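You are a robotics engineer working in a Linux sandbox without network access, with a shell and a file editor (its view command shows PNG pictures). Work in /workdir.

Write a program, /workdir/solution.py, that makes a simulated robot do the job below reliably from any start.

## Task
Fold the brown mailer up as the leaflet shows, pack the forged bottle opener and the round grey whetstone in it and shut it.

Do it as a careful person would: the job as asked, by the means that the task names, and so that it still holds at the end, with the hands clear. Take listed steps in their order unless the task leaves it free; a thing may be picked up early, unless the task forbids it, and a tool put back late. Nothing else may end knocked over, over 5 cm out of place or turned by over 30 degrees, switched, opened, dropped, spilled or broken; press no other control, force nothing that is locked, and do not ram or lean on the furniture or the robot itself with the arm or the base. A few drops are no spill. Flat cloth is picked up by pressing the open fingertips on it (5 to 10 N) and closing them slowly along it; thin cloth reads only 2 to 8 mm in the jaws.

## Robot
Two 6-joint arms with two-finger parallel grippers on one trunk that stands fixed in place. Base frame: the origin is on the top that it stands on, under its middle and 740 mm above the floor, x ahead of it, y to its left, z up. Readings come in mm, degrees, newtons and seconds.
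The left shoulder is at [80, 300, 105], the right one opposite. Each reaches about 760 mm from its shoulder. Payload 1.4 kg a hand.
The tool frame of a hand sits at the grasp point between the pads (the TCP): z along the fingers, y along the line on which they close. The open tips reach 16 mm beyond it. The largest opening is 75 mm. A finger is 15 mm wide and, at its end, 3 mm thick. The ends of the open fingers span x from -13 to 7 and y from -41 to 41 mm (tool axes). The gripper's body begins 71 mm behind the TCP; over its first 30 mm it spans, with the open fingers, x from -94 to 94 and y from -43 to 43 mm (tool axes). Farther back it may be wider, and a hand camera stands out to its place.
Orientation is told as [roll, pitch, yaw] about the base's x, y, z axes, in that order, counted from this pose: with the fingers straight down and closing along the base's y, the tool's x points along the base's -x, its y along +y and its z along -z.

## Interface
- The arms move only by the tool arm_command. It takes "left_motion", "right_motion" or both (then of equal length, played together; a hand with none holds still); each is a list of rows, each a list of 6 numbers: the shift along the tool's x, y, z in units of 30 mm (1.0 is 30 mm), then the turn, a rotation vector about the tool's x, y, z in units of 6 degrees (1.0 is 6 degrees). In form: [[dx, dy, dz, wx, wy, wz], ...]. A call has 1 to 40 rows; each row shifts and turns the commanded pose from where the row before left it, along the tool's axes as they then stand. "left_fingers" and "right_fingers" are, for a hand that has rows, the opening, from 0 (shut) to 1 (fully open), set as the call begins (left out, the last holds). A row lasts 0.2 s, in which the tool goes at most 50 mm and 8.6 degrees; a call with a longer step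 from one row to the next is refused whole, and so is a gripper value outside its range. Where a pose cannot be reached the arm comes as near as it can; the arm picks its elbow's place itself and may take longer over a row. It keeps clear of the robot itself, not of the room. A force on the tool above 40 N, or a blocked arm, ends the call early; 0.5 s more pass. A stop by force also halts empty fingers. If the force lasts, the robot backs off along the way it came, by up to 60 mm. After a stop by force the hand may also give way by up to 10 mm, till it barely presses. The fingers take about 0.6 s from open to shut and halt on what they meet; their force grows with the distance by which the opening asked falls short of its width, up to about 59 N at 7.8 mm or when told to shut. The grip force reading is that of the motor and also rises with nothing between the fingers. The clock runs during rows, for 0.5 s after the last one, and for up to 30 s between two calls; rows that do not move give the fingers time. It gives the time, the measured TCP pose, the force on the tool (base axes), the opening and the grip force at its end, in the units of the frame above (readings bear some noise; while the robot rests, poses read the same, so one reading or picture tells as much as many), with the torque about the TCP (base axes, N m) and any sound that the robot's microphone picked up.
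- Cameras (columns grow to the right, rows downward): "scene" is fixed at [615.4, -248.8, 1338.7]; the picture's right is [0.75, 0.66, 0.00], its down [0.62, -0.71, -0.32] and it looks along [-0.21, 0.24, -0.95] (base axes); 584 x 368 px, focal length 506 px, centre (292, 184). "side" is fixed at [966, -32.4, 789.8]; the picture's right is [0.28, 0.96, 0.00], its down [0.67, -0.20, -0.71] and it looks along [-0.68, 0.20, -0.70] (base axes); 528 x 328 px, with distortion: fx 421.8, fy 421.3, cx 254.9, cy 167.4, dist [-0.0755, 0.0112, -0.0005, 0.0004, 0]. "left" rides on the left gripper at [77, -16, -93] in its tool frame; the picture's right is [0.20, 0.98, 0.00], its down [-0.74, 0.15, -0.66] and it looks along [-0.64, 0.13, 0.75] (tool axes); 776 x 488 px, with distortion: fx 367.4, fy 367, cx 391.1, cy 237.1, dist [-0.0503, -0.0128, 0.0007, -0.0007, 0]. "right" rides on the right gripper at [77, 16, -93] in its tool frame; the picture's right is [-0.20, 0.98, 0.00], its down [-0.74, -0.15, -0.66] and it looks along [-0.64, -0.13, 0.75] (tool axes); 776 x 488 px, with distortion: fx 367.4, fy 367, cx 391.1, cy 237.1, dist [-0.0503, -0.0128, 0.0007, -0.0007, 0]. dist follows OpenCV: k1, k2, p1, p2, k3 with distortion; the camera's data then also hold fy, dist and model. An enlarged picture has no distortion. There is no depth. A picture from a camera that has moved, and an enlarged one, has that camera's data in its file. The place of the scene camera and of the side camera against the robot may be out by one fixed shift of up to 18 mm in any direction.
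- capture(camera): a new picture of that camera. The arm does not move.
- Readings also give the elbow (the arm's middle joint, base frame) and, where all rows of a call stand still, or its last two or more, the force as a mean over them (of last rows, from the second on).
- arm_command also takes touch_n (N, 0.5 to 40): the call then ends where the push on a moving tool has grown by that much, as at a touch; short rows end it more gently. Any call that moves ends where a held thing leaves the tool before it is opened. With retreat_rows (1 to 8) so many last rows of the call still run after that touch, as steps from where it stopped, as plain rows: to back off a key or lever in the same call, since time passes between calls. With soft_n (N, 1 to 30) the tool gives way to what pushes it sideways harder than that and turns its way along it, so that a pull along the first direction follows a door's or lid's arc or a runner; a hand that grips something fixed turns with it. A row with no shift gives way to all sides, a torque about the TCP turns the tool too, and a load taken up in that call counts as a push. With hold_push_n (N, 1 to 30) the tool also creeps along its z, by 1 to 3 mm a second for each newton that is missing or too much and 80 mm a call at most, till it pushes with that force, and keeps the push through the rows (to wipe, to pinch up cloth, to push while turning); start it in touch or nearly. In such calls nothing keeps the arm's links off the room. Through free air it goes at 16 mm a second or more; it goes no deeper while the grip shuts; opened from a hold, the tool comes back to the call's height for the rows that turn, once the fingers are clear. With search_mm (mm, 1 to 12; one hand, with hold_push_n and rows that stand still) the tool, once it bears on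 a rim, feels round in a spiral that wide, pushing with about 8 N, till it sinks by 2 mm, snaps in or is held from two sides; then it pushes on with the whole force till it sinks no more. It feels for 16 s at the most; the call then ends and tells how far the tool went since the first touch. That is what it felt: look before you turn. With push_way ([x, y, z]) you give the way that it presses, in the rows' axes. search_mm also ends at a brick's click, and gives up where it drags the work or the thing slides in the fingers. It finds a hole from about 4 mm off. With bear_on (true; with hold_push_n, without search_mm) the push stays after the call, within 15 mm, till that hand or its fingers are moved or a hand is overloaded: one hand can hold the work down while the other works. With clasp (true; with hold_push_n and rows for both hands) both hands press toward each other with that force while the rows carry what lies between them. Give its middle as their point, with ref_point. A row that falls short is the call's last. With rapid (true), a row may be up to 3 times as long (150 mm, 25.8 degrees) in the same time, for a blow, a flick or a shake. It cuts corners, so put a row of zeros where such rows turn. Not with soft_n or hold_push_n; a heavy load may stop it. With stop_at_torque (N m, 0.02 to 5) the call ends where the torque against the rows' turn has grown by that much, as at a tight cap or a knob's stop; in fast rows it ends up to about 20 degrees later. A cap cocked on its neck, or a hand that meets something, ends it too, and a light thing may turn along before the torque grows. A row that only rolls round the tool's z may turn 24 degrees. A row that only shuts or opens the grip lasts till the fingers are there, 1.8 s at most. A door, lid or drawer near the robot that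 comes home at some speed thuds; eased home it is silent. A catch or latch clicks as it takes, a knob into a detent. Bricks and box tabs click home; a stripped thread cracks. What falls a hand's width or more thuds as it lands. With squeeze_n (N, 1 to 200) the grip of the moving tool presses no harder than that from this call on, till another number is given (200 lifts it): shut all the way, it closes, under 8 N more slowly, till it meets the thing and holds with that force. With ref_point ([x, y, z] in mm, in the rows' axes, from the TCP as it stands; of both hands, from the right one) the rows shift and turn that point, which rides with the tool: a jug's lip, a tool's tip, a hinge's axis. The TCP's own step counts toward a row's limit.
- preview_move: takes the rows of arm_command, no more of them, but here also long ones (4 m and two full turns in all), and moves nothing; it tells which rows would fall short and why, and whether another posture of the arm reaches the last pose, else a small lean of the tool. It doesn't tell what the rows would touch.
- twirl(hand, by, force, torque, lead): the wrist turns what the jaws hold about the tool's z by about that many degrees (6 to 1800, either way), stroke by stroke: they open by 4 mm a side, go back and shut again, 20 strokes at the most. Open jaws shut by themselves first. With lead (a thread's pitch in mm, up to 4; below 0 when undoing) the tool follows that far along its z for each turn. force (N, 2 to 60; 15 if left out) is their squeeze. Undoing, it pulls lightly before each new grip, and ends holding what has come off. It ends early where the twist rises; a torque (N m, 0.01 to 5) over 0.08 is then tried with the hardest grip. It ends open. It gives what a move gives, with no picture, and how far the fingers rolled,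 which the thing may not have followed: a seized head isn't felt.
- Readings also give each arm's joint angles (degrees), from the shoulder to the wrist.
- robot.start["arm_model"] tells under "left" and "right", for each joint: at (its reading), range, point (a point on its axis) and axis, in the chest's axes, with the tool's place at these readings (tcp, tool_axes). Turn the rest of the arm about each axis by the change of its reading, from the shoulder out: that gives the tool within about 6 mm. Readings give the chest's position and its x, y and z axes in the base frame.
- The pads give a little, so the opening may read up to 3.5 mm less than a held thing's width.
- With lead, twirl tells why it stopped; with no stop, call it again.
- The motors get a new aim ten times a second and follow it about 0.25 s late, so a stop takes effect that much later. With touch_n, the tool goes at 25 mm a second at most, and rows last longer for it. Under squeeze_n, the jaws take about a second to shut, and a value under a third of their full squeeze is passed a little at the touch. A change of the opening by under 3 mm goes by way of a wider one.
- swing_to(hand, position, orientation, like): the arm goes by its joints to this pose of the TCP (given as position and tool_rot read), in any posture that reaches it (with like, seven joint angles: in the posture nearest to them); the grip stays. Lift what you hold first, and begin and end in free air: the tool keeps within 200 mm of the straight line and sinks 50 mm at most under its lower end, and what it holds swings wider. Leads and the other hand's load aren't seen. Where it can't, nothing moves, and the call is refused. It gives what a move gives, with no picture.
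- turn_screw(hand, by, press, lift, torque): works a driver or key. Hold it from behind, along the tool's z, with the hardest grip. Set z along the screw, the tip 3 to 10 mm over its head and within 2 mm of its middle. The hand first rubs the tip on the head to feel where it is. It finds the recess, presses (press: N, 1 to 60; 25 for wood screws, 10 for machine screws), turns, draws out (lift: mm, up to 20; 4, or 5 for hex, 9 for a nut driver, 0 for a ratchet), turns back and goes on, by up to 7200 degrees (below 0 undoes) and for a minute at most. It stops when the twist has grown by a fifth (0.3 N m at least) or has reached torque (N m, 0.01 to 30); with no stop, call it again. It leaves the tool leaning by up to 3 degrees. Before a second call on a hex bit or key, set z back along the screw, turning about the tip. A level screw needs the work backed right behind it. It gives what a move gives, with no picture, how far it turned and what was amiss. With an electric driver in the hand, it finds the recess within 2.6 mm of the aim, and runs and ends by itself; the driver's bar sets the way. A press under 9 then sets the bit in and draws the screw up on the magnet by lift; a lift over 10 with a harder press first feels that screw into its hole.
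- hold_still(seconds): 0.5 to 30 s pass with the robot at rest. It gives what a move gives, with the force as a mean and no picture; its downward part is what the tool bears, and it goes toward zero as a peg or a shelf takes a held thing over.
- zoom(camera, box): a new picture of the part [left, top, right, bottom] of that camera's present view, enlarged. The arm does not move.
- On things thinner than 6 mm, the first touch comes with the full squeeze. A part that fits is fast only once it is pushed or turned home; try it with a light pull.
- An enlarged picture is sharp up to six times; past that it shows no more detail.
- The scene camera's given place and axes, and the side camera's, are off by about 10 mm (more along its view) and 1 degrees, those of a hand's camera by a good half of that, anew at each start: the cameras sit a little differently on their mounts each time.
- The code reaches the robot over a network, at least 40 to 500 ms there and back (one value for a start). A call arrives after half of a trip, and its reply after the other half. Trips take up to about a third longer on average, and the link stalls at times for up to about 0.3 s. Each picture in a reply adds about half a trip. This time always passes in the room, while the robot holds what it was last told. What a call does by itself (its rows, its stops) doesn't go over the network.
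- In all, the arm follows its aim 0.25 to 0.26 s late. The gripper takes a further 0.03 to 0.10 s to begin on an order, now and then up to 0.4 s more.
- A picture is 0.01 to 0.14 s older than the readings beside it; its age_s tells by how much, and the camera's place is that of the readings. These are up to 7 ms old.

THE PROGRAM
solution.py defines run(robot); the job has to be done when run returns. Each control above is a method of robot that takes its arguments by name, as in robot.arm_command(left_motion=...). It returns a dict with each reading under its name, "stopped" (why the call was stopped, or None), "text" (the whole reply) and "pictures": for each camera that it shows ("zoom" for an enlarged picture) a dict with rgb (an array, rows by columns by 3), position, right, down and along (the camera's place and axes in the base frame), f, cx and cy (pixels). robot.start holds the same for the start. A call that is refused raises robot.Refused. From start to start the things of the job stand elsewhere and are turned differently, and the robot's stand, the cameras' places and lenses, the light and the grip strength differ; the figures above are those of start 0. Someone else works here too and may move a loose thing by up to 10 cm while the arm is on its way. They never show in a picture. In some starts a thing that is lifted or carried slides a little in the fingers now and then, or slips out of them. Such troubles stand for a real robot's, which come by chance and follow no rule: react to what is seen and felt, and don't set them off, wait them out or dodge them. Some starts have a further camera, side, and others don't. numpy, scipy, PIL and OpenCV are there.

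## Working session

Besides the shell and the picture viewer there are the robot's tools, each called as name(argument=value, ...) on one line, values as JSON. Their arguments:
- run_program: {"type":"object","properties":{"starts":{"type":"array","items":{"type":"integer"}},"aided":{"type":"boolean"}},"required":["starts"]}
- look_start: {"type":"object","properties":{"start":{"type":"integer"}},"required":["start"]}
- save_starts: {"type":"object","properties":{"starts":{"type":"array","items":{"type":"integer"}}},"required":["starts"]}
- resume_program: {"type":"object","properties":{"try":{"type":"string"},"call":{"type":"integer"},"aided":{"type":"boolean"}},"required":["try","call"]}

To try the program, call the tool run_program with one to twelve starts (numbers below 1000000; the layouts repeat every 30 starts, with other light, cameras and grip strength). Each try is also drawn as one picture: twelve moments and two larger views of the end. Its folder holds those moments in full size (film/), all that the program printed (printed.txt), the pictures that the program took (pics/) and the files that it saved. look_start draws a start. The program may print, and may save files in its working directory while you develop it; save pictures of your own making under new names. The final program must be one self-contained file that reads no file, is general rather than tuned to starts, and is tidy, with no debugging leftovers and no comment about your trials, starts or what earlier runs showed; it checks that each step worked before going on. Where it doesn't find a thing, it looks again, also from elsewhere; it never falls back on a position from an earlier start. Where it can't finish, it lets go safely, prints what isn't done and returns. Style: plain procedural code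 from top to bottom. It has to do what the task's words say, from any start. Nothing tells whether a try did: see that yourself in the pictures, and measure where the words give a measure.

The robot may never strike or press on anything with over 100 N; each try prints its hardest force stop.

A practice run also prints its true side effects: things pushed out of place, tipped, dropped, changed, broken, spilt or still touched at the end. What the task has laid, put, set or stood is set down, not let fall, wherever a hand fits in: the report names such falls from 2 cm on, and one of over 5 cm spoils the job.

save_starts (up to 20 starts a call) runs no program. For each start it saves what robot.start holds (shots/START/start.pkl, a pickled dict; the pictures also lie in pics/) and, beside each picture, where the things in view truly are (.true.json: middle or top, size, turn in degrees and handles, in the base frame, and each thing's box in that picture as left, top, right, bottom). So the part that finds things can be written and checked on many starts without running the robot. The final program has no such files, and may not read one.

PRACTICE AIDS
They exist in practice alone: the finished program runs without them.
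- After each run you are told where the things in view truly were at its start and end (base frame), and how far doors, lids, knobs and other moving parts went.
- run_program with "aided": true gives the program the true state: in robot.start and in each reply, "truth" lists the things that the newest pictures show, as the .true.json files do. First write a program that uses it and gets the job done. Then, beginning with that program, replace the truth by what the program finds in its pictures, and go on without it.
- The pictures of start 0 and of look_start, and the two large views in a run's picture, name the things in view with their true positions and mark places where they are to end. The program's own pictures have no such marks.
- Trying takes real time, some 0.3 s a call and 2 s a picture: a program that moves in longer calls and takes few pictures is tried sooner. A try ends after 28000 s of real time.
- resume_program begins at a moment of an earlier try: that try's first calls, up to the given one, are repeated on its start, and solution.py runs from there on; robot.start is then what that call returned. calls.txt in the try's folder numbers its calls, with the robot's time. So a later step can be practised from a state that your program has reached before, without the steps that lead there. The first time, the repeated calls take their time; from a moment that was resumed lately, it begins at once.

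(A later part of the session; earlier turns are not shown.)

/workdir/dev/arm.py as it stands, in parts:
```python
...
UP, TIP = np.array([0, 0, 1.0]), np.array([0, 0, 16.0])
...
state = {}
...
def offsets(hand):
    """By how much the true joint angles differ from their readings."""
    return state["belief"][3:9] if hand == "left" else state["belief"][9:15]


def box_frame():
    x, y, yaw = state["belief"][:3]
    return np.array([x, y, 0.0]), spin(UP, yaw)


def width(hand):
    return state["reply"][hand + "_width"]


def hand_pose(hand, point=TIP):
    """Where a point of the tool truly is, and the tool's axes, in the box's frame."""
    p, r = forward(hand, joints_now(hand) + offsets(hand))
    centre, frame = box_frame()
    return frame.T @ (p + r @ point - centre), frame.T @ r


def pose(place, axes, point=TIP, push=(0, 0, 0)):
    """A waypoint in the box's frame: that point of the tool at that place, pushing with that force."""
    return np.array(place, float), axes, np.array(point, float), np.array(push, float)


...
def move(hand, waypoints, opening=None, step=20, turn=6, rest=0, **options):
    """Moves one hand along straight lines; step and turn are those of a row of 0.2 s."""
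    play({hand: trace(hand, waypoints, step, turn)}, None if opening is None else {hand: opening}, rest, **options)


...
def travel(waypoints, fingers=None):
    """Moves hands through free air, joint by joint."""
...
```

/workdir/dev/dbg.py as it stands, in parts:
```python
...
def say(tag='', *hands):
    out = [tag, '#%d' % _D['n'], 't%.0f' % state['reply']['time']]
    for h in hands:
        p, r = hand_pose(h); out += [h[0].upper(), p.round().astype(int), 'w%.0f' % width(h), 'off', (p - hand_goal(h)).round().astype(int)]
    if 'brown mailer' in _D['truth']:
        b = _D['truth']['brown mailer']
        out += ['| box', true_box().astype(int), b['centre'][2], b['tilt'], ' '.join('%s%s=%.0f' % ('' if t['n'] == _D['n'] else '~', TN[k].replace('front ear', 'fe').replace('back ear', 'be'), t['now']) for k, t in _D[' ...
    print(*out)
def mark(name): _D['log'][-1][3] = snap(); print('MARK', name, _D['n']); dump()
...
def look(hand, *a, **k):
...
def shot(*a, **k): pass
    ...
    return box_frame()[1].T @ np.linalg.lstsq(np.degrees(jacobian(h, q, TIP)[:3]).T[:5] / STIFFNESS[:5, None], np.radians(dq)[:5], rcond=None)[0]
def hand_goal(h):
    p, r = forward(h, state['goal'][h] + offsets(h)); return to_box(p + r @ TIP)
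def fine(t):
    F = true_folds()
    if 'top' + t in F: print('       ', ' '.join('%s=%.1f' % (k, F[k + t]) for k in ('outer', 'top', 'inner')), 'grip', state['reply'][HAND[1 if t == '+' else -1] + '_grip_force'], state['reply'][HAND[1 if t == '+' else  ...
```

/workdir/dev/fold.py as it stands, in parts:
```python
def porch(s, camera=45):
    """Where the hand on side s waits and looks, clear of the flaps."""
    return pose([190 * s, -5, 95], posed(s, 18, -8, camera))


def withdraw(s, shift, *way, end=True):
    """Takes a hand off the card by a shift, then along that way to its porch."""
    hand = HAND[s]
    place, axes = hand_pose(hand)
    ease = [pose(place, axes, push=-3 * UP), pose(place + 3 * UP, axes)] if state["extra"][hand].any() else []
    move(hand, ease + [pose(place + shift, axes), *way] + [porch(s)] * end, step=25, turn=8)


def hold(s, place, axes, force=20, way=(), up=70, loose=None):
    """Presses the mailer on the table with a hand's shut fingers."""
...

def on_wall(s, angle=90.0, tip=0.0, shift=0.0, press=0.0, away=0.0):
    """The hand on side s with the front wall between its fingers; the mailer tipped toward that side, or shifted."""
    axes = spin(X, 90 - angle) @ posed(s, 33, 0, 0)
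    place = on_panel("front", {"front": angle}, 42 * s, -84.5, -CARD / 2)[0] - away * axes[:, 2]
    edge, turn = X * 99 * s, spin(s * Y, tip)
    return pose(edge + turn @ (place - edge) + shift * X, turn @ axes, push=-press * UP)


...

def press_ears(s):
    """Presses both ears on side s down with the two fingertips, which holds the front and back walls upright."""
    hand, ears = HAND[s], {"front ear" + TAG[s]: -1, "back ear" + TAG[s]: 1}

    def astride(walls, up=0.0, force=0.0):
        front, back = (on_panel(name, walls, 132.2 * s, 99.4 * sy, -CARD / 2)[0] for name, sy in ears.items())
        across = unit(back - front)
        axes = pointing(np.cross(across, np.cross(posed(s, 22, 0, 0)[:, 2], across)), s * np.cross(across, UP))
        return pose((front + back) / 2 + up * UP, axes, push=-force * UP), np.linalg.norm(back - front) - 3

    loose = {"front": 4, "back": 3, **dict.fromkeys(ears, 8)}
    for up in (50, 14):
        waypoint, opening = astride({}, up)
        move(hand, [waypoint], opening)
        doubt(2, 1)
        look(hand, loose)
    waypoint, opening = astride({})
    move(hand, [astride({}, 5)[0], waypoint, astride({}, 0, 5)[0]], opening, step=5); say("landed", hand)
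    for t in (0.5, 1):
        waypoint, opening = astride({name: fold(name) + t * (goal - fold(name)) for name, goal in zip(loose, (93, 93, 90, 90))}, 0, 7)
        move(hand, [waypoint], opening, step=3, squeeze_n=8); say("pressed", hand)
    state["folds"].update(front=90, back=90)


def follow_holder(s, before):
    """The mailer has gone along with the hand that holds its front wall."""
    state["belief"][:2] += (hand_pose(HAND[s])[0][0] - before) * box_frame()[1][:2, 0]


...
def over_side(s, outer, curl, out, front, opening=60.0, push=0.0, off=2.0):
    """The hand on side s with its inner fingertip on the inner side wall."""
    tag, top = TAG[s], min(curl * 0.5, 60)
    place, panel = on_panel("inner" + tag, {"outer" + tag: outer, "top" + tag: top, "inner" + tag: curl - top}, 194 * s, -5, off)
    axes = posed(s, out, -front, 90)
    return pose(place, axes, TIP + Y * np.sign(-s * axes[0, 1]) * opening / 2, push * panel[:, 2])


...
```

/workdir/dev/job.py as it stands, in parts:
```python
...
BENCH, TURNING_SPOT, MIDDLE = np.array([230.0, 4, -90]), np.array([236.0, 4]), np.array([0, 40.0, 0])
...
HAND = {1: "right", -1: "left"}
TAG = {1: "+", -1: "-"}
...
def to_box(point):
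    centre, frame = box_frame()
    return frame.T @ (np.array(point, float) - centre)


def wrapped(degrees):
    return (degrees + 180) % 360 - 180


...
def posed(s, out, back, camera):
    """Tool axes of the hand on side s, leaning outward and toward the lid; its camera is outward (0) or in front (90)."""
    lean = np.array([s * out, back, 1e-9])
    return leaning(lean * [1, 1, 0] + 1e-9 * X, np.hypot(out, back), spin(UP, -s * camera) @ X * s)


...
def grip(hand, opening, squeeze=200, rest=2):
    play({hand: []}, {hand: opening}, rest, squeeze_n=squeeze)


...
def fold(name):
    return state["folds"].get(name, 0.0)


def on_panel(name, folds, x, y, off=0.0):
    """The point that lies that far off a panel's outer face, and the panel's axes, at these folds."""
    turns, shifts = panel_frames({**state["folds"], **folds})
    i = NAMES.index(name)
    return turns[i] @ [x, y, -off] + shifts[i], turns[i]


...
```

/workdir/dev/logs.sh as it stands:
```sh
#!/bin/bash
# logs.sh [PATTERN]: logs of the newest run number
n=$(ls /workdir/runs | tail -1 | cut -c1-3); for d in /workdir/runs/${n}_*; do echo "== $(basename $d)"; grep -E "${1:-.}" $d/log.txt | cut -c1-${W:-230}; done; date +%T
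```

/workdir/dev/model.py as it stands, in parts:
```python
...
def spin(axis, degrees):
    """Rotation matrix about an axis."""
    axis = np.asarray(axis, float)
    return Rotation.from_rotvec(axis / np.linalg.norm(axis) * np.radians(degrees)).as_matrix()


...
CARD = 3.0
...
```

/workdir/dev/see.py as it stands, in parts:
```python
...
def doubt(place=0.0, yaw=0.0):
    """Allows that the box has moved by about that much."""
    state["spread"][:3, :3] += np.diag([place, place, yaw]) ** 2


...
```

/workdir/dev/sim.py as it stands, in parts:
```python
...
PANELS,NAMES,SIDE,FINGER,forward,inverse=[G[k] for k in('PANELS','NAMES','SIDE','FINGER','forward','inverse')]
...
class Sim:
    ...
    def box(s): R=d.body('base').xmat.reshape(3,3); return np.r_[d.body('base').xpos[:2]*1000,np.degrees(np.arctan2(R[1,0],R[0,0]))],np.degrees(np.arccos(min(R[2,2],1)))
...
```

```bash
cd /workdir; cat > dev/e25.py <<'E'
def trial():
    s=1; hand='right'; tag='+'; A=lambda l: posed(s,l,-27,90)
    for row in ((90, 116, 19, 27, 43), (90, 132, 8, 27, 36), (90, 146, -4, 27, 31), (90, 152, -13, 27, 28)):
        move(hand, [over_side(s, *row, off=0)], row[4], step=8, rest=1, squeeze_n=12); say("pinch", hand); fine(tag)
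    mark('half')
    place=hand_pose(hand)[0]
    move(hand,[pose(place+2*X,A(-13))],0,rest=2); say('shut',hand); fine(tag)
    for k,l in enumerate((-8,-3,2)):
        move(hand,[pose(place+(3+k)*X,A(l))],rest=1); say('roll %d'%l,hand); fine(tag)
    mark('shut')
    place=hand_pose(hand)[0]
    for l in (-4,-10,-15):
        move(hand,[pose(place,A(l),push=-8*UP)]); say('roll %d'%l,hand); fine(tag)
    move(hand,[pose(hand_pose(hand)[0],A(-13))]); say('eased',hand); fine(tag)
    grip(hand,28); say('opened',hand); fine(tag)
E
python3 dev/build.py e25 047_start26:191
```

```text
047_start26 call 191 capture
```

resume_program(try="047_start26", call=191, aided=true)

```text
start 26: the program ran to its end; ended at 356 s after 13 calls; force stops 0; side effects: post box left front ear is still touched; post box left back ear is still touched; post box right side is still touched; post box right inner is still touched; picture: runs/048_start26/film.png
truly, at the start (base frame, mm): brown mailer middle [181.0, 28.0, 2.0], turned 66.0 degrees; forged bottle opener middle [218.0, -428.0, 9.0], turned -115.0 degrees; brown mailer inside top [177.0, 30.0, 3.0], turned 66.0 degrees; round grey whetstone middle [204.0, 360.0, 9.0], turned 132.0 degrees; brown mailer right inner wall middle [260.0, 204.0, 2.0], turned to 0.0 degrees (shut 90.0, open 0.0); brown mailer right wall top middle [247.0, 175.0, 2.0], turned to 0.0 degrees (shut 90.0, open 0.0); brown mailer right front ear middle [302.0, 103.0, 2.0], turned to -0.0 degrees (shut 90.0, open 0.0); brown mailer right outer wall middle [233.0, 145.0, 2.0], turned to -0.0 degrees (shut 90.0, open 0.0); brown mailer right back ear middle [155.0, 169.0, 2.0], turned to 0.0 degrees (shut 90.0, open 0.0); brown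 mailer front wall middle [255.0, -5.0, 2.0], turned to -0.0 degrees (shut 90.0, open 0.0); brown mailer right lid wing middle [77.0, 194.0, 2.0], turned to 0.0 degrees (shut 90.0, open 0.0); brown mailer left front ear middle [206.0, -112.0, 2.0], turned to -0.0 degrees (shut 90.0, open 0.0); brown mailer left inner wall middle [101.0, -148.0, 2.0], turned to 0.0 degrees (shut 90.0, open 0.0); brown mailer back wall middle [106.0, 62.0, 2.0], turned to -0.0 degrees (shut 90.0, open 0.0); brown mailer left wall top middle [115.0, -118.0, 2.0], turned to 0.0 degrees (shut 90.0, open 0.0); brown mailer left outer wall middle [128.0, -89.0, 2.0], turned to -0.0 degrees (shut 90.0, open 0.0)
truly, at the end (base frame, mm): brown mailer middle [250.0, 64.0, 2.0], turned -87.0 degrees; forged bottle opener middle [218.0, -428.0, 9.0], turned -115.0 degrees; brown mailer inside top [254.0, 64.0, 3.0], turned -87.0 degrees; round grey whetstone middle [204.0, 360.0, 9.0], turned 132.0 degrees; brown mailer right wall top middle [255.0, -33.0, 61.0], turned to 76.1 degrees (shut 90.0, open 0.0); brown mailer right inner wall middle [254.0, -15.0, 38.0], turned to 75.1 degrees (shut 90.0, open 0.0); brown mailer right outer wall middle [255.0, -36.0, 31.0], turned to 87.7 degrees (shut 90.0, open 0.0); brown mailer left front ear middle [214.0, 161.0, 30.0], turned to 80.2 degrees (shut 90.0, open 0.0); brown mailer left back ear middle [276.0, 165.0, 31.0], turned to 77.5 degrees (shut 90.0, open 0.0); brown mailer right back ear middle [285.0, -30.0, 31.0], turned to 89.2 degrees (shut 90.0, open 0.0); brown mailer left outer wall middle [243.0, 192.0, 2.0], turned to 0.4 degrees (shut 90.0, open 0.0); brown mailer left lid wing middle [301.0, 175.0, 112.0], turned to 0.3 degrees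 (shut 90.0, open 0.0); brown mailer left wall top middle [241.0, 224.0, 2.0], turned to 1.1 degrees (shut 90.0, open 0.0); brown mailer right lid wing middle [313.0, -42.0, 112.0], turned to 0.2 degrees (shut 90.0, open 0.0); brown mailer front wall middle [196.0, 61.0, 31.0], turned to 88.5 degrees (shut 90.0, open 0.0); brown mailer left inner wall middle [240.0, 257.0, 3.0], turned to 1.2 degrees (shut 90.0, open 0.0)
truly, parts that move: brown mailer right inner wall turns from 90 (shut) to 0 (open) degrees: 0 at the start, 0 to 90.3 on the way, 75.1 at the end; brown mailer right wall top turns from 90 (shut) to 0 (open) degrees: 0 at the start, 0 to 98.3 on the way, 76.1 at the end; brown mailer right front ear turns from 90 (shut) to 0 (open) degrees: -0 at the start, -0 to 90 on the way, 89.2 at the end; brown mailer right outer wall turns from 90 (shut) to 0 (open) degrees: -0 at the start, -0 to 90.4 on the way, 87.7 at the end; brown mailer right back ear turns from 90 (shut) to 0 (open) degrees: 0 at the start, 0 to 100 on the way, 89.2 at the end; brown mailer front wall turns from 90 (shut) to 0 (open) degrees: -0 at the start, -0 to 90.7 on the way, 88.5 at the end; brown mailer right lid wing turns from 90 (shut) to 0 (open) degrees: 0 at the start, 0 to 0.2 on the way, 0.2 at the end; brown mailer left front ear turns from 90 (shut) to 0 (open) degrees: -0 at the start, -0 to 81.3 on the way, 80.2 at the end
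```

```bash
cd /workdir; W=200 dev/logs.sh | sed -E 's/ ~?(fe|be|inner|top|outer)[-+]=[-0-9]+//g'
```

```text
== 048_start26
pinch #192 t340 R [79 -3 51] w43 off [-6  0  5] | box [250  65 -87] 2.0 0 ~front=82 ~back=74
        outer=83.1 top=84.7 inner=29.9 grip 0.3 43.2
pinch #193 t341 R [76 -3 51] w37 off [-11   1   9] | box [250  65 -87] 2.0 0 front=88 ~back=74
        outer=84.1 top=83.4 inner=35.4 grip 0.4 36.9
pinch #194 t342 R [78 -4 46] w31 off [-12   1   5] | box [250  64 -87] 2.0 0 front=88 ~back=74
        outer=87.6 top=90.1 inner=43.7 grip 1.8 30.9
pinch #195 t344 R [83 -4 43] w28 off [-8  1  2] | box [250  64 -87] 2.0 0 front=88 ~back=74
        outer=88.7 top=98.3 inner=48.8 grip 1.9 28.4
MARK half 195
shut #196 t345 R [84 -5 44] w21 off [-1 -1  1] | box [250  64 -87] 2.0 0 front=88 ~back=74
        outer=89.9 top=94.1 inner=66.5 grip 11.8 20.7
roll -8 #197 t346 R [84 -3 45] w18 off [-1  1  2] | box [250  64 -87] 2.0 0 front=88 ~back=74
        outer=89.4 top=93.4 inner=68.2 grip 7.2 18.5
roll -3 #198 t348 R [84 -4 46] w16 off [-3  1  3] | box [250  64 -87] 2.0 0 ~front=88 ~back=74
        outer=89.9 top=88.8 inner=73.8 grip 10.8 15.5
roll 2 #199 t349 R [85 -3 48] w13 off [-3  1  4] | box [250  64 -87] 2.0 0 ~front=88 ~back=74
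        outer=88.9 top=86.9 inner=77.9 grip 10.4 13.2
MARK shut 199
roll -4 #200 t351 R [83 -6 46] w15 off [-2 -3 -2] | box [250  64 -87] 2.0 0 ~front=88 ~back=74
        outer=90.4 top=82.3 inner=82.6 grip 12.3 14.9
roll -10 #201 t352 R [84 -6 44] w17 off [-1 -3 -3] | box [250  64 -87] 2.0 0 front=88 ~back=74
        outer=90.4 top=82.3 inner=82.7 grip 14.8 16.8
roll -15 #202 t353 R [84 -6 43] w20 off [-1 -3 -4] | box [250  64 -87] 2.0 0 front=88 ~back=74
        outer=90.4 top=82.1 inner=82.9 grip 13.5 19.5
eased #203 t355 R [84 -6 45] w18 off [0 0 2] | box [250  64 -87] 2.0 0 front=88 ~back=74
        outer=90.4 top=77.2 inner=90.3 grip 9.2 17.6
opened #204 t356 R [83 -7 45] w28 off [-1 -1  1] | box [250  64 -87] 2.0 0 front=88 ~back=74
        outer=87.7 top=76.1 inner=75.1 grip 1.3 28.1
20:01:14
```

```bash
cd /workdir; cat > dev/e25.py <<'E'
def trial():
    s=1; hand='right'; tag='+'; A=lambda l: posed(s,l,-27,90)
    place=hand_pose(hand)[0]
    move(hand,[pose(place+2*X,A(-13))],0,rest=2,squeeze_n=30); say('shut',hand); fine(tag)
    for k,l in enumerate((-9,-5,-1,3,7)):
        move(hand,[pose(place+(3+k/2)*X+(1+k/2)*UP,A(l))],turn=1); say('roll %d'%l,hand); fine(tag)
    mark('shut')
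    place=hand_pose(hand)[0]
    for l in (1,-4,-9,-14):
        move(hand,[pose(place,A(l),push=-8*UP)],turn=1); say('roll %d'%l,hand); fine(tag)
    move(hand,[pose(hand_pose(hand)[0],A(-13))]); say('eased',hand); fine(tag)
    grip(hand,28); say('opened',hand); fine(tag)
E
python3 dev/build.py e25 048_start26:195
```

```text
048_start26 call 195 arm_command
```

resume_program(try="048_start26", call=195, aided=true)

```text
start 26: the program ran to its end; ended at 361 s after 12 calls; force stops 0; side effects: post box left front ear is still touched; post box left back ear is still touched; picture: runs/049_start26/film.png
truly, at the start (base frame, mm): brown mailer middle [181.0, 28.0, 2.0], turned 66.0 degrees; forged bottle opener middle [218.0, -428.0, 9.0], turned -115.0 degrees; brown mailer inside top [177.0, 30.0, 3.0], turned 66.0 degrees; round grey whetstone middle [204.0, 360.0, 9.0], turned 132.0 degrees; brown mailer right inner wall middle [260.0, 204.0, 2.0], turned to 0.0 degrees (shut 90.0, open 0.0); brown mailer right wall top middle [247.0, 175.0, 2.0], turned to 0.0 degrees (shut 90.0, open 0.0); brown mailer right front ear middle [302.0, 103.0, 2.0], turned to -0.0 degrees (shut 90.0, open 0.0); brown mailer right outer wall middle [233.0, 145.0, 2.0], turned to -0.0 degrees (shut 90.0, open 0.0); brown mailer right back ear middle [155.0, 169.0, 2.0], turned to 0.0 degrees (shut 90.0, open 0.0); brown mailer front wall middle [255.0, -5.0, 2.0], turned to -0.0 degrees (shut 90.0, open 0.0); brown mailer right lid wing middle [77.0, 194.0, 2.0], turned to 0.0 degrees (shut 90.0, open 0.0); brown mailer left front ear middle [206.0, -112.0, 2.0], turned to -0.0 degrees (shut 90.0, open 0.0); brown mailer left inner wall middle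 [101.0, -148.0, 2.0], turned to 0.0 degrees (shut 90.0, open 0.0); brown mailer back wall middle [106.0, 62.0, 2.0], turned to -0.0 degrees (shut 90.0, open 0.0); brown mailer left wall top middle [115.0, -118.0, 2.0], turned to 0.0 degrees (shut 90.0, open 0.0); brown mailer left outer wall middle [128.0, -89.0, 2.0], turned to -0.0 degrees (shut 90.0, open 0.0)
truly, at the end (base frame, mm): brown mailer middle [246.0, 64.0, 2.0], turned -90.0 degrees; forged bottle opener middle [218.0, -428.0, 9.0], turned -115.0 degrees; brown mailer inside top [250.0, 64.0, 3.0], turned -90.0 degrees; round grey whetstone middle [204.0, 360.0, 9.0], turned 132.0 degrees; brown mailer right wall top middle [245.0, -31.0, 61.0], turned to 79.3 degrees (shut 90.0, open 0.0); brown mailer right inner wall middle [245.0, -28.0, 33.0], turned to 100.9 degrees (shut 90.0, open 0.0); brown mailer right outer wall middle [245.0, -35.0, 31.0], turned to 89.7 degrees (shut 90.0, open 0.0); brown mailer right front ear middle [214.0, -31.0, 31.0], turned to 89.5 degrees (shut 90.0, open 0.0); brown mailer left front ear middle [216.0, 160.0, 31.0], turned to 86.3 degrees (shut 90.0, open 0.0); brown mailer left back ear middle [278.0, 163.0, 31.0], turned to 77.7 degrees (shut 90.0, open 0.0); brown mailer right back ear middle [276.0, -32.0, 31.0], turned to 89.4 degrees (shut 90.0, open 0.0); brown mailer left outer wall middle [247.0, 192.0, 2.0], turned to 0.9 degrees (shut 90.0, open 0.0); brown mailer left lid wing middle [305.0, 172.0, 112.0], turned to 0.3 degrees (shut 90.0, open 0.0); brown mailer left wall top middle [247.0, 225.0, 3.0], turned to 1.0 degrees (shut 90.0, open 0.0); brown mailer right lid wing middle [304.0, -45.0, 112.0], turned to 0.2 degrees (shut 90.0, open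 0.0); brown mailer front wall middle [192.0, 64.0, 31.0], turned to 87.6 degrees (shut 90.0, open 0.0)
truly, parts that move: brown mailer right inner wall turns from 90 (shut) to 0 (open) degrees: 0 at the start, 0 to 122.8 on the way, 100.9 at the end; brown mailer right wall top turns from 90 (shut) to 0 (open) degrees: 0 at the start, 0 to 98.3 on the way, 79.3 at the end; brown mailer right front ear turns from 90 (shut) to 0 (open) degrees: -0 at the start, -0 to 90.1 on the way, 89.5 at the end; brown mailer right outer wall turns from 90 (shut) to 0 (open) degrees: -0 at the start, -0 to 90.4 on the way, 89.7 at the end; brown mailer right back ear turns from 90 (shut) to 0 (open) degrees: 0 at the start, 0 to 90.1 on the way, 89.4 at the end; brown mailer front wall turns from 90 (shut) to 0 (open) degrees: -0 at the start, -0 to 88.4 on the way, 87.6 at the end; brown mailer right lid wing turns from 90 (shut) to 0 (open) degrees: 0 at the start, 0 to 0.2 on the way, 0.2 at the end; brown mailer left front ear turns from 90 (shut) to 0 (open) degrees: -0 at the start, -0 to 86.5 on the way, 86.3 at the end
```

```bash
cd /workdir; W=200 dev/logs.sh | sed -E 's/ ~?(fe|be|inner|top|outer)[-+]=[-0-9]+//g'
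```

```text
== 049_start26
shut #196 t345 R [83 -4 48] w18 off [-2  0  5] | box [251  64 -86] 3.0 1 front=88
        outer=90.4 top=83.1 inner=81.3 grip 28.1 17.9
roll -9 #197 t346 R [86 -4 48] w11 off [1 1 4] | box [251  64 -87] 2.0 0 ~front=88
        outer=90.4 top=69.9 inner=110.1 grip 30.1 11.0
roll -5 #198 t348 R [86 -4 48] w10 off [0 0 3] | box [251  64 -87] 2.0 0 ~front=88
        outer=90.4 top=64.3 inner=115.4 grip 29.3 9.6
roll -1 #199 t350 R [86 -4 48] w8 off [-1  0  3] | box [250  64 -88] 2.0 0 ~front=88
        outer=90.4 top=60.2 inner=119.3 grip 29.8 8.5
roll 3 #200 t351 R [86 -5 48] w9 off [-1  0  3] | box [250  64 -88] 2.0 0 ~front=88
        outer=90.4 top=56.6 inner=120.8 grip 30.0 8.6
roll 7 #201 t353 R [85 -5 49] w9 off [-2  0  3] | box [250  64 -88] 2.0 0 ~front=88
        outer=90.4 top=51.4 inner=122.8 grip 34.3 9.3
MARK shut 201
roll 1 #202 t354 R [85 -7 47] w8 off [ 0 -3 -2] | box [250  64 -88] 2.0 0 ~front=88
        outer=90.4 top=59.4 inner=120.0 grip 28.8 8.3
roll -4 #203 t356 R [85 -8 46] w9 off [ 0 -3 -3] | box [250  64 -88] 2.0 0 ~front=88
        outer=90.4 top=66.2 inner=113.6 grip 33.5 9.4
roll -9 #204 t358 R [ 85 -10  45] w11 off [ 0 -5 -4] | box [249  64 -88] 2.0 0 ~front=88
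        outer=90.4 top=74.5 inner=105.7 grip 33.4 10.8
   REMARK 205 ['heard: click, click']
roll -14 #205 t359 R [ 86 -12  44] w12 off [ 0 -7 -5] | box [248  64 -89] 2.0 0 front=88
        outer=90.4 top=82.2 inner=98.2 grip 33.3 12.3
eased #206 t360 R [ 85 -16  46] w12 off [ 0 -4  2] | box [246  64 -90] 2.0 0 front=88
        outer=90.4 top=79.4 inner=100.9 grip 29.5 11.6
opened #207 t361 R [ 85 -12  45] w28 off [-1 -1  0] | box [246  64 -90] 2.0 0 front=88
        outer=89.7 top=79.3 inner=100.9 grip 0.0 27.8
20:05:33
```

```bash
cd /workdir; python3 - <<'E'
s=open('dev/fold.py').read()
a=s.index('def on_wall'); b=s.index('def press_ears'); c=s.index('def follow_holder')
s=s[:a]+'''def on_wall(s, tip=0.0, shift=0.0, press=0.0, away=0.0):
    """The hand on side s with the front wall between its fingers; the mailer tipped toward that side, or shifted."""
    axes = spin(X, 90 - fold("front")) @ posed(s, 33, 0, 0)
    place = on_panel("front", {}, 42 * s, -84.5, -CARD / 2)[0] - away * axes[:, 2]
    edge, turn = X * 99 * s, spin(s * Y, tip)
    return pose(edge + turn @ (place - edge) + shift * X, turn @ axes, push=-press * UP)


def grasp_wall(s, least):
    """Takes the front wall between the fingers of the hand on side s and holds it at least that steep."""
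    hand = HAND[s]
    move(hand, [pose([110 * s, -60, 120], posed(s, 30, -8, 10)), on_wall(s, away=58)], 36, step=25, turn=8)
    doubt(3, 1.5)
    look(hand, {"front": 8})
    move(hand, [on_wall(s)], step=10)
    grip(hand, 0)
    state["folds"]["front"] = max(fold("front"), least)
    move(hand, [on_wall(s, press=3)], step=10); say("holding", hand)


def let_go_wall(s):
    move(HAND[s], [on_wall(s)], rest=1)
    grip(HAND[s], 20)
    move(HAND[s], [on_wall(s, away=60)], step=15)


def follow(hand, x):
    """The mailer has gone along its length with this hand, which is at x on it."""
    state["belief"][:2] += (hand_pose(hand)[0][0] - x) * box_frame()[1][:2, 0]


def shift_mailer(s, aside):
    """The hand that holds the front wall slides the mailer along its length, to that far from the bench."""
    move(HAND[s], [on_wall(s, shift=aside + to_box([*BENCH[:2], 0])[0], press=1)], step=12)
    follow(HAND[s], on_wall(s)[0][0])
    doubt(4, 2)


'''+s[b:c]+'''def over_side(s, at, outer, curl, out, front, opening, push=0.0, off=2.0):
    """The hand on side s with its inner fingertip on the side flap, that far from the mailer's middle."""
    tag, top = TAG[s], min(curl * 0.5, 60)
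    folds = {"outer" + tag: outer, "top" + tag: top, "inner" + tag: curl - top}
    place, panel = on_panel(("outer" if at < 160 else "inner") + tag, folds, at * s, -5, off)
    axes = posed(s, out, -front, 90)
    return pose(place, axes, TIP + Y * np.sign(-s * axes[0, 1]) * opening / 2, push * panel[:, 2])


def raise_side(s, least):
    """One hand tips the mailer, so that the other gets a finger under the side flap and sweeps it up and over."""
    hand, holder = HAND[s], HAND[-s]
    grasp_wall(-s, least)
    shift_mailer(-s, -s * 50)
    start = over_side(s, 153, 33, 0, 50, 0, 24)
    move(hand, [pose([262 * s, -5, 75], posed(s, 42, 0, 90))], 24, step=25, turn=8)
    look(hand, {"back": 5}); say("shifted", hand, holder)
    before = hand_pose(holder)[0][0]
    move(holder, [on_wall(-s, tip=23)], turn=4); say("tipped", holder)
    move(hand, [pose([215 * s, -5, 45], *start[1:3]), start], step=15); shot("under", (0, -500, 200))
    move(holder, [on_wall(-s), on_wall(-s, press=16)], turn=4); say("lowered", hand, holder); shot("lowered", (0, -500, 200))
    follow(holder, before)
    rows = ((153, 48, 0, 48, 2), (153, 62, 0, 45, 5), (153, 76, 0, 42, 8))
    move(hand, [over_side(s, *row, 24, 1.5) for row in rows], step=8); say("raised", hand); shot("raised", (0, -500, 200))
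    rows = ((170, 80, 6, 38, 11), (184, 88, 22, 34, 14), (194, 92, 46, 32, 16), (194, 94, 70, 28, 21), (194, 94, 96, 26, 26))
    move(hand, [over_side(s, *row, 60, 1.2) for row in rows], 60, step=9); say("over", hand, holder)
    move(hand, [over_side(s, 194, 92, 102, 24, 27, 48, 1.5)], 48, step=8); say("caught", hand, holder)
    let_go_wall(-s)
    state["folds"].update({name + TAG[s]: angle for name, angle in (("outer", 88), ("top", 70), ("inner", 32), ("front ear", 90), ("back ear", 90))})
    shot("caught", (200, -500, 200)); mark("over" + TAG[s])


def roll_side(s):
    """Pinches the inner side wall down over the ears. Rolling the shut fingers outward lifts its tabs
    over the floor; rolling them inward drives the tabs into their slots."""
    hand, tag = HAND[s], TAG[s]

    def rolled(out, force=0.0):
        return pose(place, posed(s, out, -27, 90), push=-force * UP)

    for curl, out, opening in ((116, 19, 41), (132, 8, 35), (146, -4, 30), (152, -13, 27)):
        move(hand, [over_side(s, 192, 90, curl, out, 27, opening, off=0)], opening, step=8, rest=1, squeeze_n=30); say("pinch", hand); fine(tag)
        follow(hand, hand_goal(hand)[0])
    place = hand_pose(hand)[0] + 3 * s * X + 2 * UP
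    move(hand, [rolled(-13)], 0, rest=2); say("shut", hand); fine(tag)
    for out in (-7, -2, 3, 8):
        move(hand, [rolled(out)], turn=1); say("roll", hand); fine(tag)
        if width(hand) < 10:
            break
    place = hand_pose(hand)[0]
    for out in (-9, -13, -17):
        move(hand, [rolled(out, 8)], turn=1); say("back", hand); fine(tag)
        if "click" in state["reply"]["text"]:
            break
    move(hand, [rolled(-8)], 26, rest=1, squeeze_n=200); say("opened", hand); fine(tag)
    mark("rolled" + tag)
    follow(hand, 95.5 * s + hand_pose(hand)[0][0] - place[0])
    place = np.array([93.0 * s, -5, 62])
    move(hand, [pose(place + 14 * UP, rolled(0)[1])], step=10)
    move(hand, [pose(place + 10 * UP, rolled(0)[1])], 0, rest=2)
    move(hand, [rolled(0, force) for force in (0, 8, 16, 22)], step=4); say("home", hand); fine(tag)
    state["folds"].update({name + tag: 90 for name in ("outer", "top", "inner", "front ear", "back ear")}, front=84, back=85)


def close_sides():
    for s in (1, -1):
        raise_side(s, 77 if s == 1 else 83)
        kept = state["belief"][:3].copy()
        if s == 1:
            press_ears(-s)
        else:
            hold(-s, [-95 * s, 0, 62], posed(-s, 24, -6, 0), 9, up=50)
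        state["belief"][:3] = kept
        mark("pressed" + TAG[s])
        roll_side(s)
        withdraw(s, [15 * s, -10, 40])
        withdraw(-s, [-10 * s, 0, 40])
        doubt(5, 2)
        look(HAND[s], {"front": 6, "back": 6}); say("side"); shot("side", (0, -500, 300)); fine(TAG[s])
        mark("side" + TAG[s])
'''
open('dev/fold.py','w').write(s)
s=open('dev/dbg.py').read()
i=s.index('def hand_goal'); j=s.index('def fine')
s=s[:i]+s[j:]
open('dev/dbg.py','w').write(s)
s=open('dev/job.py').read()
s=s.replace('''def wrapped(''','''def hand_goal(hand):
    """Where the fingertips were last sent, in the box's frame."""
    place, axes = forward(hand, state["goal"][hand] + offsets(hand))
    return to_box(place + axes @ TIP)


def wrapped(''')
open('dev/job.py','w').write(s)
E
cat > dev/e24.py <<'E'
def trial():
    if 'SIM' in globals():
        state['belief'][:3]=SIM.box()[0]; state['folds']=SIM.folds(); travel({HAND[s]:[porch(s)] for s in HAND})
    close_sides()
E
python3 dev/build.py e24; python3 dev/sim.py 245 4 -90 front=80 back=80 front_ear=80 back_ear=80 | grep -E "SIM|Trace|Error|Stuck|File|sim " | cut -c1-200; python3 dev/build.py e24 037_start26:ears
```

```text
   SIM SELF 10 left fingA/left plate
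   SIM HIT {'right rail/inner+': 0.4}
   SIM SELF 10 left fingA/left plate
   SIM SELF 10 left fingA/left plate
   SIM SELF 10 left fingA/left plate
   SIM SELF 15 right wmotor/left wmotor
   SIM HIT {'left wrist motor/tuck': 2.6}
   SIM HIT {'left wrist motor/tuck': 2.9}
   SIM HIT {'left wrist motor/tuck': 2.6}
   SIM HIT {'left wrist motor/tuck': 2.4, 'left rail/wing-': 5.3}
   SIM SELF -42 right stalk/right link1
   SIM SELF -42 right stalk/right link1
   SIM SELF -37 right stalk/right link1
   SIM SELF -36 right stalk/right link1
Traceback (most recent call last):
  File "solution", line 1245, in run
  File "solution", line 1235, in trial
  File "solution", line 1164, in close_sides
  File "solution", line 1113, in raise_side
  File "solution", line 467, in move
  File "solution", line 408, in trace
Stuck: the left arm cannot reach its way
 sim 94 s, real 12 s
037_start26 call 167 arm_command
```

resume_program(try="037_start26", call=167, aided=true)

```text
start 26: the program ran to its end; ended at 319 s after 11 calls; force stops 0; side effects: post box front is still touched; post box right inner is still touched; picture: runs/050_start26/film.png
truly, at the start (base frame, mm): brown mailer middle [181.0, 28.0, 2.0], turned 66.0 degrees; forged bottle opener middle [218.0, -428.0, 9.0], turned -115.0 degrees; brown mailer inside top [177.0, 30.0, 3.0], turned 66.0 degrees; round grey whetstone middle [204.0, 360.0, 9.0], turned 132.0 degrees; brown mailer right inner wall middle [260.0, 204.0, 2.0], turned to 0.0 degrees (shut 90.0, open 0.0); brown mailer right wall top middle [247.0, 175.0, 2.0], turned to 0.0 degrees (shut 90.0, open 0.0); brown mailer right front ear middle [302.0, 103.0, 2.0], turned to -0.0 degrees (shut 90.0, open 0.0);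 brown mailer right outer wall middle [233.0, 145.0, 2.0], turned to -0.0 degrees (shut 90.0, open 0.0); brown mailer right back ear middle [155.0, 169.0, 2.0], turned to 0.0 degrees (shut 90.0, open 0.0); brown mailer front wall middle [255.0, -5.0, 2.0], turned to -0.0 degrees (shut 90.0, open 0.0); brown mailer right lid wing middle [77.0, 194.0, 2.0], turned to 0.0 degrees (shut 90.0, open 0.0); brown mailer left front ear middle [206.0, -112.0, 2.0], turned to -0.0 degrees (shut 90.0, open 0.0); brown mailer left inner wall middle [101.0, -148.0, 2.0], turned to 0.0 degrees (shut 90.0, open 0.0); brown mailer back wall middle [106.0, 62.0, 2.0], turned to -0.0 degrees (shut 90.0, open 0.0); brown mailer left wall top middle [115.0, -118.0, 2.0], turned to 0.0 degrees (shut 90.0, open 0.0); brown mailer left outer wall middle [128.0, -89.0, 2.0], turned to -0.0 degrees (shut 90.0, open 0.0)
truly, at the end (base frame, mm): brown mailer middle [246.0, 54.0, 2.0], turned -88.0 degrees; forged bottle opener middle [218.0, -428.0, 9.0], turned -115.0 degrees; brown mailer inside top [250.0, 54.0, 3.0], turned -88.0 degrees; round grey whetstone middle [204.0, 360.0, 9.0], turned 132.0 degrees; brown mailer right wall top middle [252.0, -94.0, 40.0], turned to 7.9 degrees (shut 90.0, open 0.0); brown mailer right inner wall middle [253.0, -114.0, 65.0], turned to 7.1 degrees (shut 90.0, open 0.0); brown mailer left front ear middle [206.0, 152.0, 34.0], turned to 78.7 degrees (shut 90.0, open 0.0); brown mailer right outer wall middle [251.0, -68.0, 20.0], turned to 37.1 degrees (shut 90.0, open 0.0); brown mailer front wall middle [188.0, 52.0, 30.0], turned to 78.3 degrees (shut 90.0, open 0.0); brown mailer right front ear middle [214.0, -47.0, 34.0], turned to 78.3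 degrees (shut 90.0, open 0.0); brown mailer right back ear middle [289.0, -44.0, 35.0], turned to 76.9 degrees (shut 90.0, open 0.0); brown mailer left outer wall middle [241.0, 182.0, 3.0], turned to 2.6 degrees (shut 90.0, open 0.0); brown mailer left back ear middle [280.0, 156.0, 35.0], turned to 77.7 degrees (shut 90.0, open 0.0); brown mailer left wall top middle [239.0, 215.0, 5.0], turned to 1.3 degrees (shut 90.0, open 0.0); brown mailer back wall middle [307.0, 57.0, 30.0], turned to 73.7 degrees (shut 90.0, open 0.0); brown mailer right lid wing middle [334.0, -51.0, 108.0], turned to 0.2 degrees (shut 90.0, open 0.0)
truly, parts that move: brown mailer right inner wall turns from 90 (shut) to 0 (open) degrees: 0 at the start, 0 to 7.1 on the way, 7.1 at the end; brown mailer right wall top turns from 90 (shut) to 0 (open) degrees: 0 at the start, 0 to 7.9 on the way, 7.9 at the end; brown mailer right front ear turns from 90 (shut) to 0 (open) degrees: -0 at the start, -0 to 78.3 on the way, 78.3 at the end; brown mailer right outer wall turns from 90 (shut) to 0 (open) degrees: -0 at the start, -0 to 37.1 on the way, 37.1 at the end; brown mailer right back ear turns from 90 (shut) to 0 (open) degrees: 0 at the start, 0 to 77 on the way, 76.9 at the end; brown mailer front wall turns from 90 (shut) to 0 (open) degrees: -0 at the start, -0 to 78.3 on the way, 78.3 at the end; brown mailer right lid wing turns from 90 (shut) to 0 (open) degrees: 0 at the start, 0 to 0.2 on the way, 0.2 at the end; brown mailer left front ear turns from 90 (shut) to 0 (open) degrees: -0 at the start, -0 to 78.9 on the way, 78.7 at the end
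```

```bash
cd /workdir; W=250 dev/logs.sh | sed -E 's/ ~[a-z]+[-+]?=[-0-9]+//g' | cut -c1-190
```

```text
== 050_start26
   look left 169 good 465 0.70 chg [ 0.6  1.8 -0.  -1.2 -0.7 -7.1] box [241.1   3.2 -90.9] dq [ 1.6 -0.3  1.6 -0.9  1.2  0.1] front=72(0)
holding #172 t308 L [-45 -62  30] w2 off [-3 -2 -2] | box [246   3 -89] 2.0 0 front=78 fe+=78 fe-=79 be-=78 back=74 be+=77
   look right 175 good 695 0.76 chg [ 2.   0.  -0.5 -5.1 -0.1 -0.3] box [241.1  51.7 -89.9] dq [-0.5  0.1  0.2  0.9 -0.1  0.9] back=74(0)
shifted #175 t312 R [258  -7  74] w24 off [ 1 -2 -1] L [-47 -61  31] w2 off [-3 -2 -2] | box [245  53 -90] 2.0 1 front=77 fe+=78 fe-=79 be-=78 back=74
tipped #176 t314 L [-62 -58  55] w2 off [-3  1  2] | box [248  61 -88] 51.0 24 front=77 inner-=4 fe+=78 top-=5 fe-=79 outer-=14 be-=78 back=74
   REMARK 178 ["left hand out of reach, approached as far as the arm can: row 11 (row 11: the arm would meet the robot's body; short by 11.0 mm and 2.0 degrees)"]
^^^^^^^^^^^^^^^^^^^
  File "solution.py", line 1118, in raise_side
    move(holder, [on_wall(-s), on_wall(-s, press=16)], turn=4); say("lowered", hand, holder); shot("lowered", (0, -500, 200))
    ~~~~^^^^^^^^^^^^^^^^^^^^^^^^^^^^^^^^^^^^^^^^^^^^^^^^^^^^^^
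  File "solution.py", line 467, in move
    play({hand: trace(hand, waypoints, step, turn)}, None if opening is None else {hand: opening}, rest, **options)
    ~~~~^^^^^^^^^^^^^^^^^^^^^^^^^^^^^^^^^^^^^^^^^^^^^^^^^^^^^^^^^^^^^^^^^^^^^^^^^^^^^^^^^^^^^^^^^^^^^^^^^^^^^^^^^^^
  File "solution.py", line 459, in play
    raise Stuck("a move was stopped: %s" % (reply["stopped"] or "out of reach"))
<run_path>.Stuck: a move was stopped: out of reach
20:08:27
```

```bash
cd /workdir; cat dev/selfc.py | cut -c1-260; python3 dev/build.py e24; python3 dev/sim.py 245 4 -90 front=80 back=80 front_ear=80 back_ear=80 | grep -v "outer=" | cut -c1-110
```

```text
"""margin to the controller's own-body check, from a capsule fit to previews"""
import pickle,numpy as np
def make(G):
    about,SIDE,UPPER,FORE,WRIST,TOOL,FB=[G[k] for k in('about','SIDE','UPPER','FORE','WRIST','TOOL','FORE_BEND')]
    x=pickle.load(open('/workdir/tmp/caps.pkl','rb')); N='base plate link1 upper fore wrist wmotor motor railA railB fingA fingB cam stalk post pole'.split(); Lk=[0,0,1,2,3,4,4,6,6,6,6,6,6,6,-1,-1]
    hand=N[5:14]; mov=N[4:14]
    PB=[((h,a),(h,b)) for h in SIDE for a in hand for b in N[:4]]+[((h,a),(h,b)) for h in SIDE for a in mov for b in N[14:]]+[(('right',a),('left',b)) for a in mov for b in mov]
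    ix=lambda k:N.index(k[1])+(16 if k[0]=='right' else 0); I=np.array([[ix(a),ix(b)] for a,b in PB]); r=np.r_[x[:,6],x[:,6]]
    def ends(hand,q):
        s,q=SIDE[hand],np.radians(q); a,b,c=q[1],q[1]+q[2]-FB,q[1]+q[2]+q[3]; sw=about(2,-s*q[0]); o=np.array([60,300*s,105.]); sh=o+sw@[20,0,0]
        Ra,Rb,Rc=sw@about(1,a),sw@about(1,b),sw@about(1,c); el=sh+Ra[:,2]*UPPER; w1=el+Rb[:,2]*FORE; w2=w1+Rc[:,2]*WRIST; Ry=Rc@about(0,-s*(q[4]-np.pi/2)); Rt=Ry@about(2,-s*q[5]); M=np.diag([1,-s,1.])
        F=[(o,M),(o,sw@M),(sh,Ra@M),(w1,Rb@M),(w2,Rc@M),(w2,Ry@M),(w2+Rt@TOOL,Rt@M),(np.zeros(3),M)]
        return np.array([[F[l][0]+F[l][1]@p[k:k+3] for k in(0,3)] for l,p in zip(Lk,x)])
    def margin(ql,qr):
        E=np.r_[ends('left',ql),ends('right',qr)]; a,b,c,d=E[I[:,0],0],E[I[:,0],1],E[I[:,1],0],E[I[:,1],1]
        u,v,w=b-a,d-c,a-c; A,B,C,D,Ee=[np.sum(p*q,-1) for p,q in((u,u),(u,v),(v,v),(u,w),(v,w))]
        s=np.clip((B*Ee-C*D)/(A*C-B*B+1e-9),0,1); t=np.clip((B*s+Ee)/(C+1e-9),0,1); s=np.clip((B*t-D)/(A+1e-9),0,1)
        m=np.linalg.norm(w+s[:,None]*u-t[:,None]*v,axis=-1)-r[I[:,0]]-r[I[:,1]]; i=m.argmin()
        return m[i],'%s %s/%s %s'%(*PB[i][0],*PB[i][1])
    return margin
holding #6 t12 L [-41 -59  33] w3 off [1 0 0] | box [245   3 -89] 1 0 front=77 back=72 lid=-1 fe+=78 be+=78 fe
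shifted #9 t16 R [262  -2  75] w24 off [0 0 0] L [-42 -60  33] w3 off [0 0 0] | box [244  53 -90] 1 0 ~front=7
tipped #10 t18 L [-60 -59  52] w3 off [-1  1 -1] | box [246  63 -90] 38 22 front=77 back=68 lid=-2 fe+=77 be+=
   SIM SELF 10 left fingA/left plate
   SIM HIT {'right rail/inner+': 0.4}
lowered #12 t24 R [154  -5  18] w24 off [ 1  0 -1] L [-41 -62  32] w3 off [ 1 -2  0] | box [242  52 -90] 1 0 f
   SIM SELF 10 left fingA/left plate
raised #13 t26 R [124  -6  44] w24 off [ 1 -1 -2] | box [242  52 -90] 1 0 front=78 back=66 lid=-3 outer+=75 to
   SIM SELF 10 left fingA/left plate
over #14 t29 R [91 -5 47] w60 off [ 5 -3 -3] L [-44 -62  31] w3 off [ 0 -2 -1] | box [242  53 -90] 1 0 front=7
   SIM SELF 10 left fingA/left plate
caught #15 t31 R [88 -5 47] w48 off [ 5 -3 -5] L [-44 -62  31] w3 off [-1 -2 -2] | box [242  53 -90] 1 0 front
MARK over+ 18
landed #23 t43 L [-107    3   57] w65 off [-2 -2  0] | box [243  53 -90] 1 0 front=77 back=67 lid=-3 outer+=82
pressed #24 t46 L [-110    2   52] w42 off [-10   0  -1] | box [245  50 -87] 1 0 front=80 back=80 lid=-3 outer
pressed #25 t48 L [-106   -4   44] w23 off [-11  -4  -2] | box [247  46 -88] 1 0 front=78 back=89 lid=-3 outer
MARK pressed+ 25
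pinch #26 t51 R [90 -2 46] w41 off [ 4  1 -1] | box [249  45 -88] 1 0 front=75 back=89 lid=-3 outer+=86 top+=6
pinch #27 t54 R [88 -2 46] w35 off [0 2 2] | box [249  45 -88] 1 0 front=73 back=90 lid=-2 outer+=87 top+=67 i
pinch #28 t57 R [91 -4 45] w30 off [1 1 2] | box [248  44 -88] 1 0 front=73 back=91 lid=-2 outer+=89 top+=68 i
   SIM SELF 15 right wmotor/left wmotor
pinch #29 t59 R [95 -6 44] w27 off [4 0 1] | box [247  43 -89] 1 0 front=73 back=92 lid=-2 outer+=90 top+=66 i
shut #30 t61 R [ 94 -10  51] w11 off [ 0 -4  5] | box [246  45 -90] 4 1 front=74 back=92 lid=-1 outer+=90 top+
roll #31 t63 R [93 -9 50] w9 off [-2 -3  4] | box [247  46 -90] 3 1 front=75 back=92 lid=-1 outer+=90 top+=53 
back #32 t64 R [ 89 -13  47] w10 off [-4 -5 -3] | box [245  50 -92] 1 0 front=76 back=92 lid=-1 outer+=90 top+
   SIM HIT {'left wrist motor/tuck': 2.6}
back #33 t66 R [ 83 -14  48] w10 off [-9 -5 -2] | box [247  56 -93] 1 0 front=77 back=91 outer+=90 top+=55 inn
   SIM HIT {'left wrist motor/tuck': 2.9}
back #34 t68 R [ 83 -14  49] w11 off [-10  -5  -2] | box [248  57 -94] 1 0 front=78 back=91 outer+=90 top+=56 
   SIM HIT {'left wrist motor/tuck': 2.6}
opened #35 t70 R [85 -7 50] w26 off [-7  1  0] | box [250  49 -92] 2 0 front=78 back=79 lid=2 outer+=87 top+=5
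MARK rolled+ 35
home #38 t76 R [ 96 -15  50] w7 off [  3 -10 -12] | box [241  46 -90] 1 0 front=78 back=81 outer+=91 top+=46 i
   SIM HIT {'left wrist motor/tuck': 2.4, 'left rail/wing-': 5.3}
side #41 t82 | box [166 -75 -45] 54 20 ~front=81 ~back=80 ~lid=-5 ~outer+=91 ~top+=40 ~inner+=139 ~fe+=90 ~be+
MARK side+ 41
   SIM SELF -42 right stalk/right link1
   SIM SELF -42 right stalk/right link1
   SIM SELF -37 right stalk/right link1
holding #46 t93 R [ 46 -57  30] w0 off [ 4 -1 -4] | box [ 130  -26 -125] 1 0 front=80 back=71 lid=-5 outer+=3 
   SIM SELF -36 right stalk/right link1
Traceback (most recent call last):
  File "solution", line 1245, in run
  File "solution", line 1235, in trial
  File "solution", line 1164, in close_sides
  File "solution", line 1113, in raise_side
  File "solution", line 467, in move
  File "solution", line 408, in trace
Stuck: the left arm cannot reach its way

 sim 94 s, real 15 s
```

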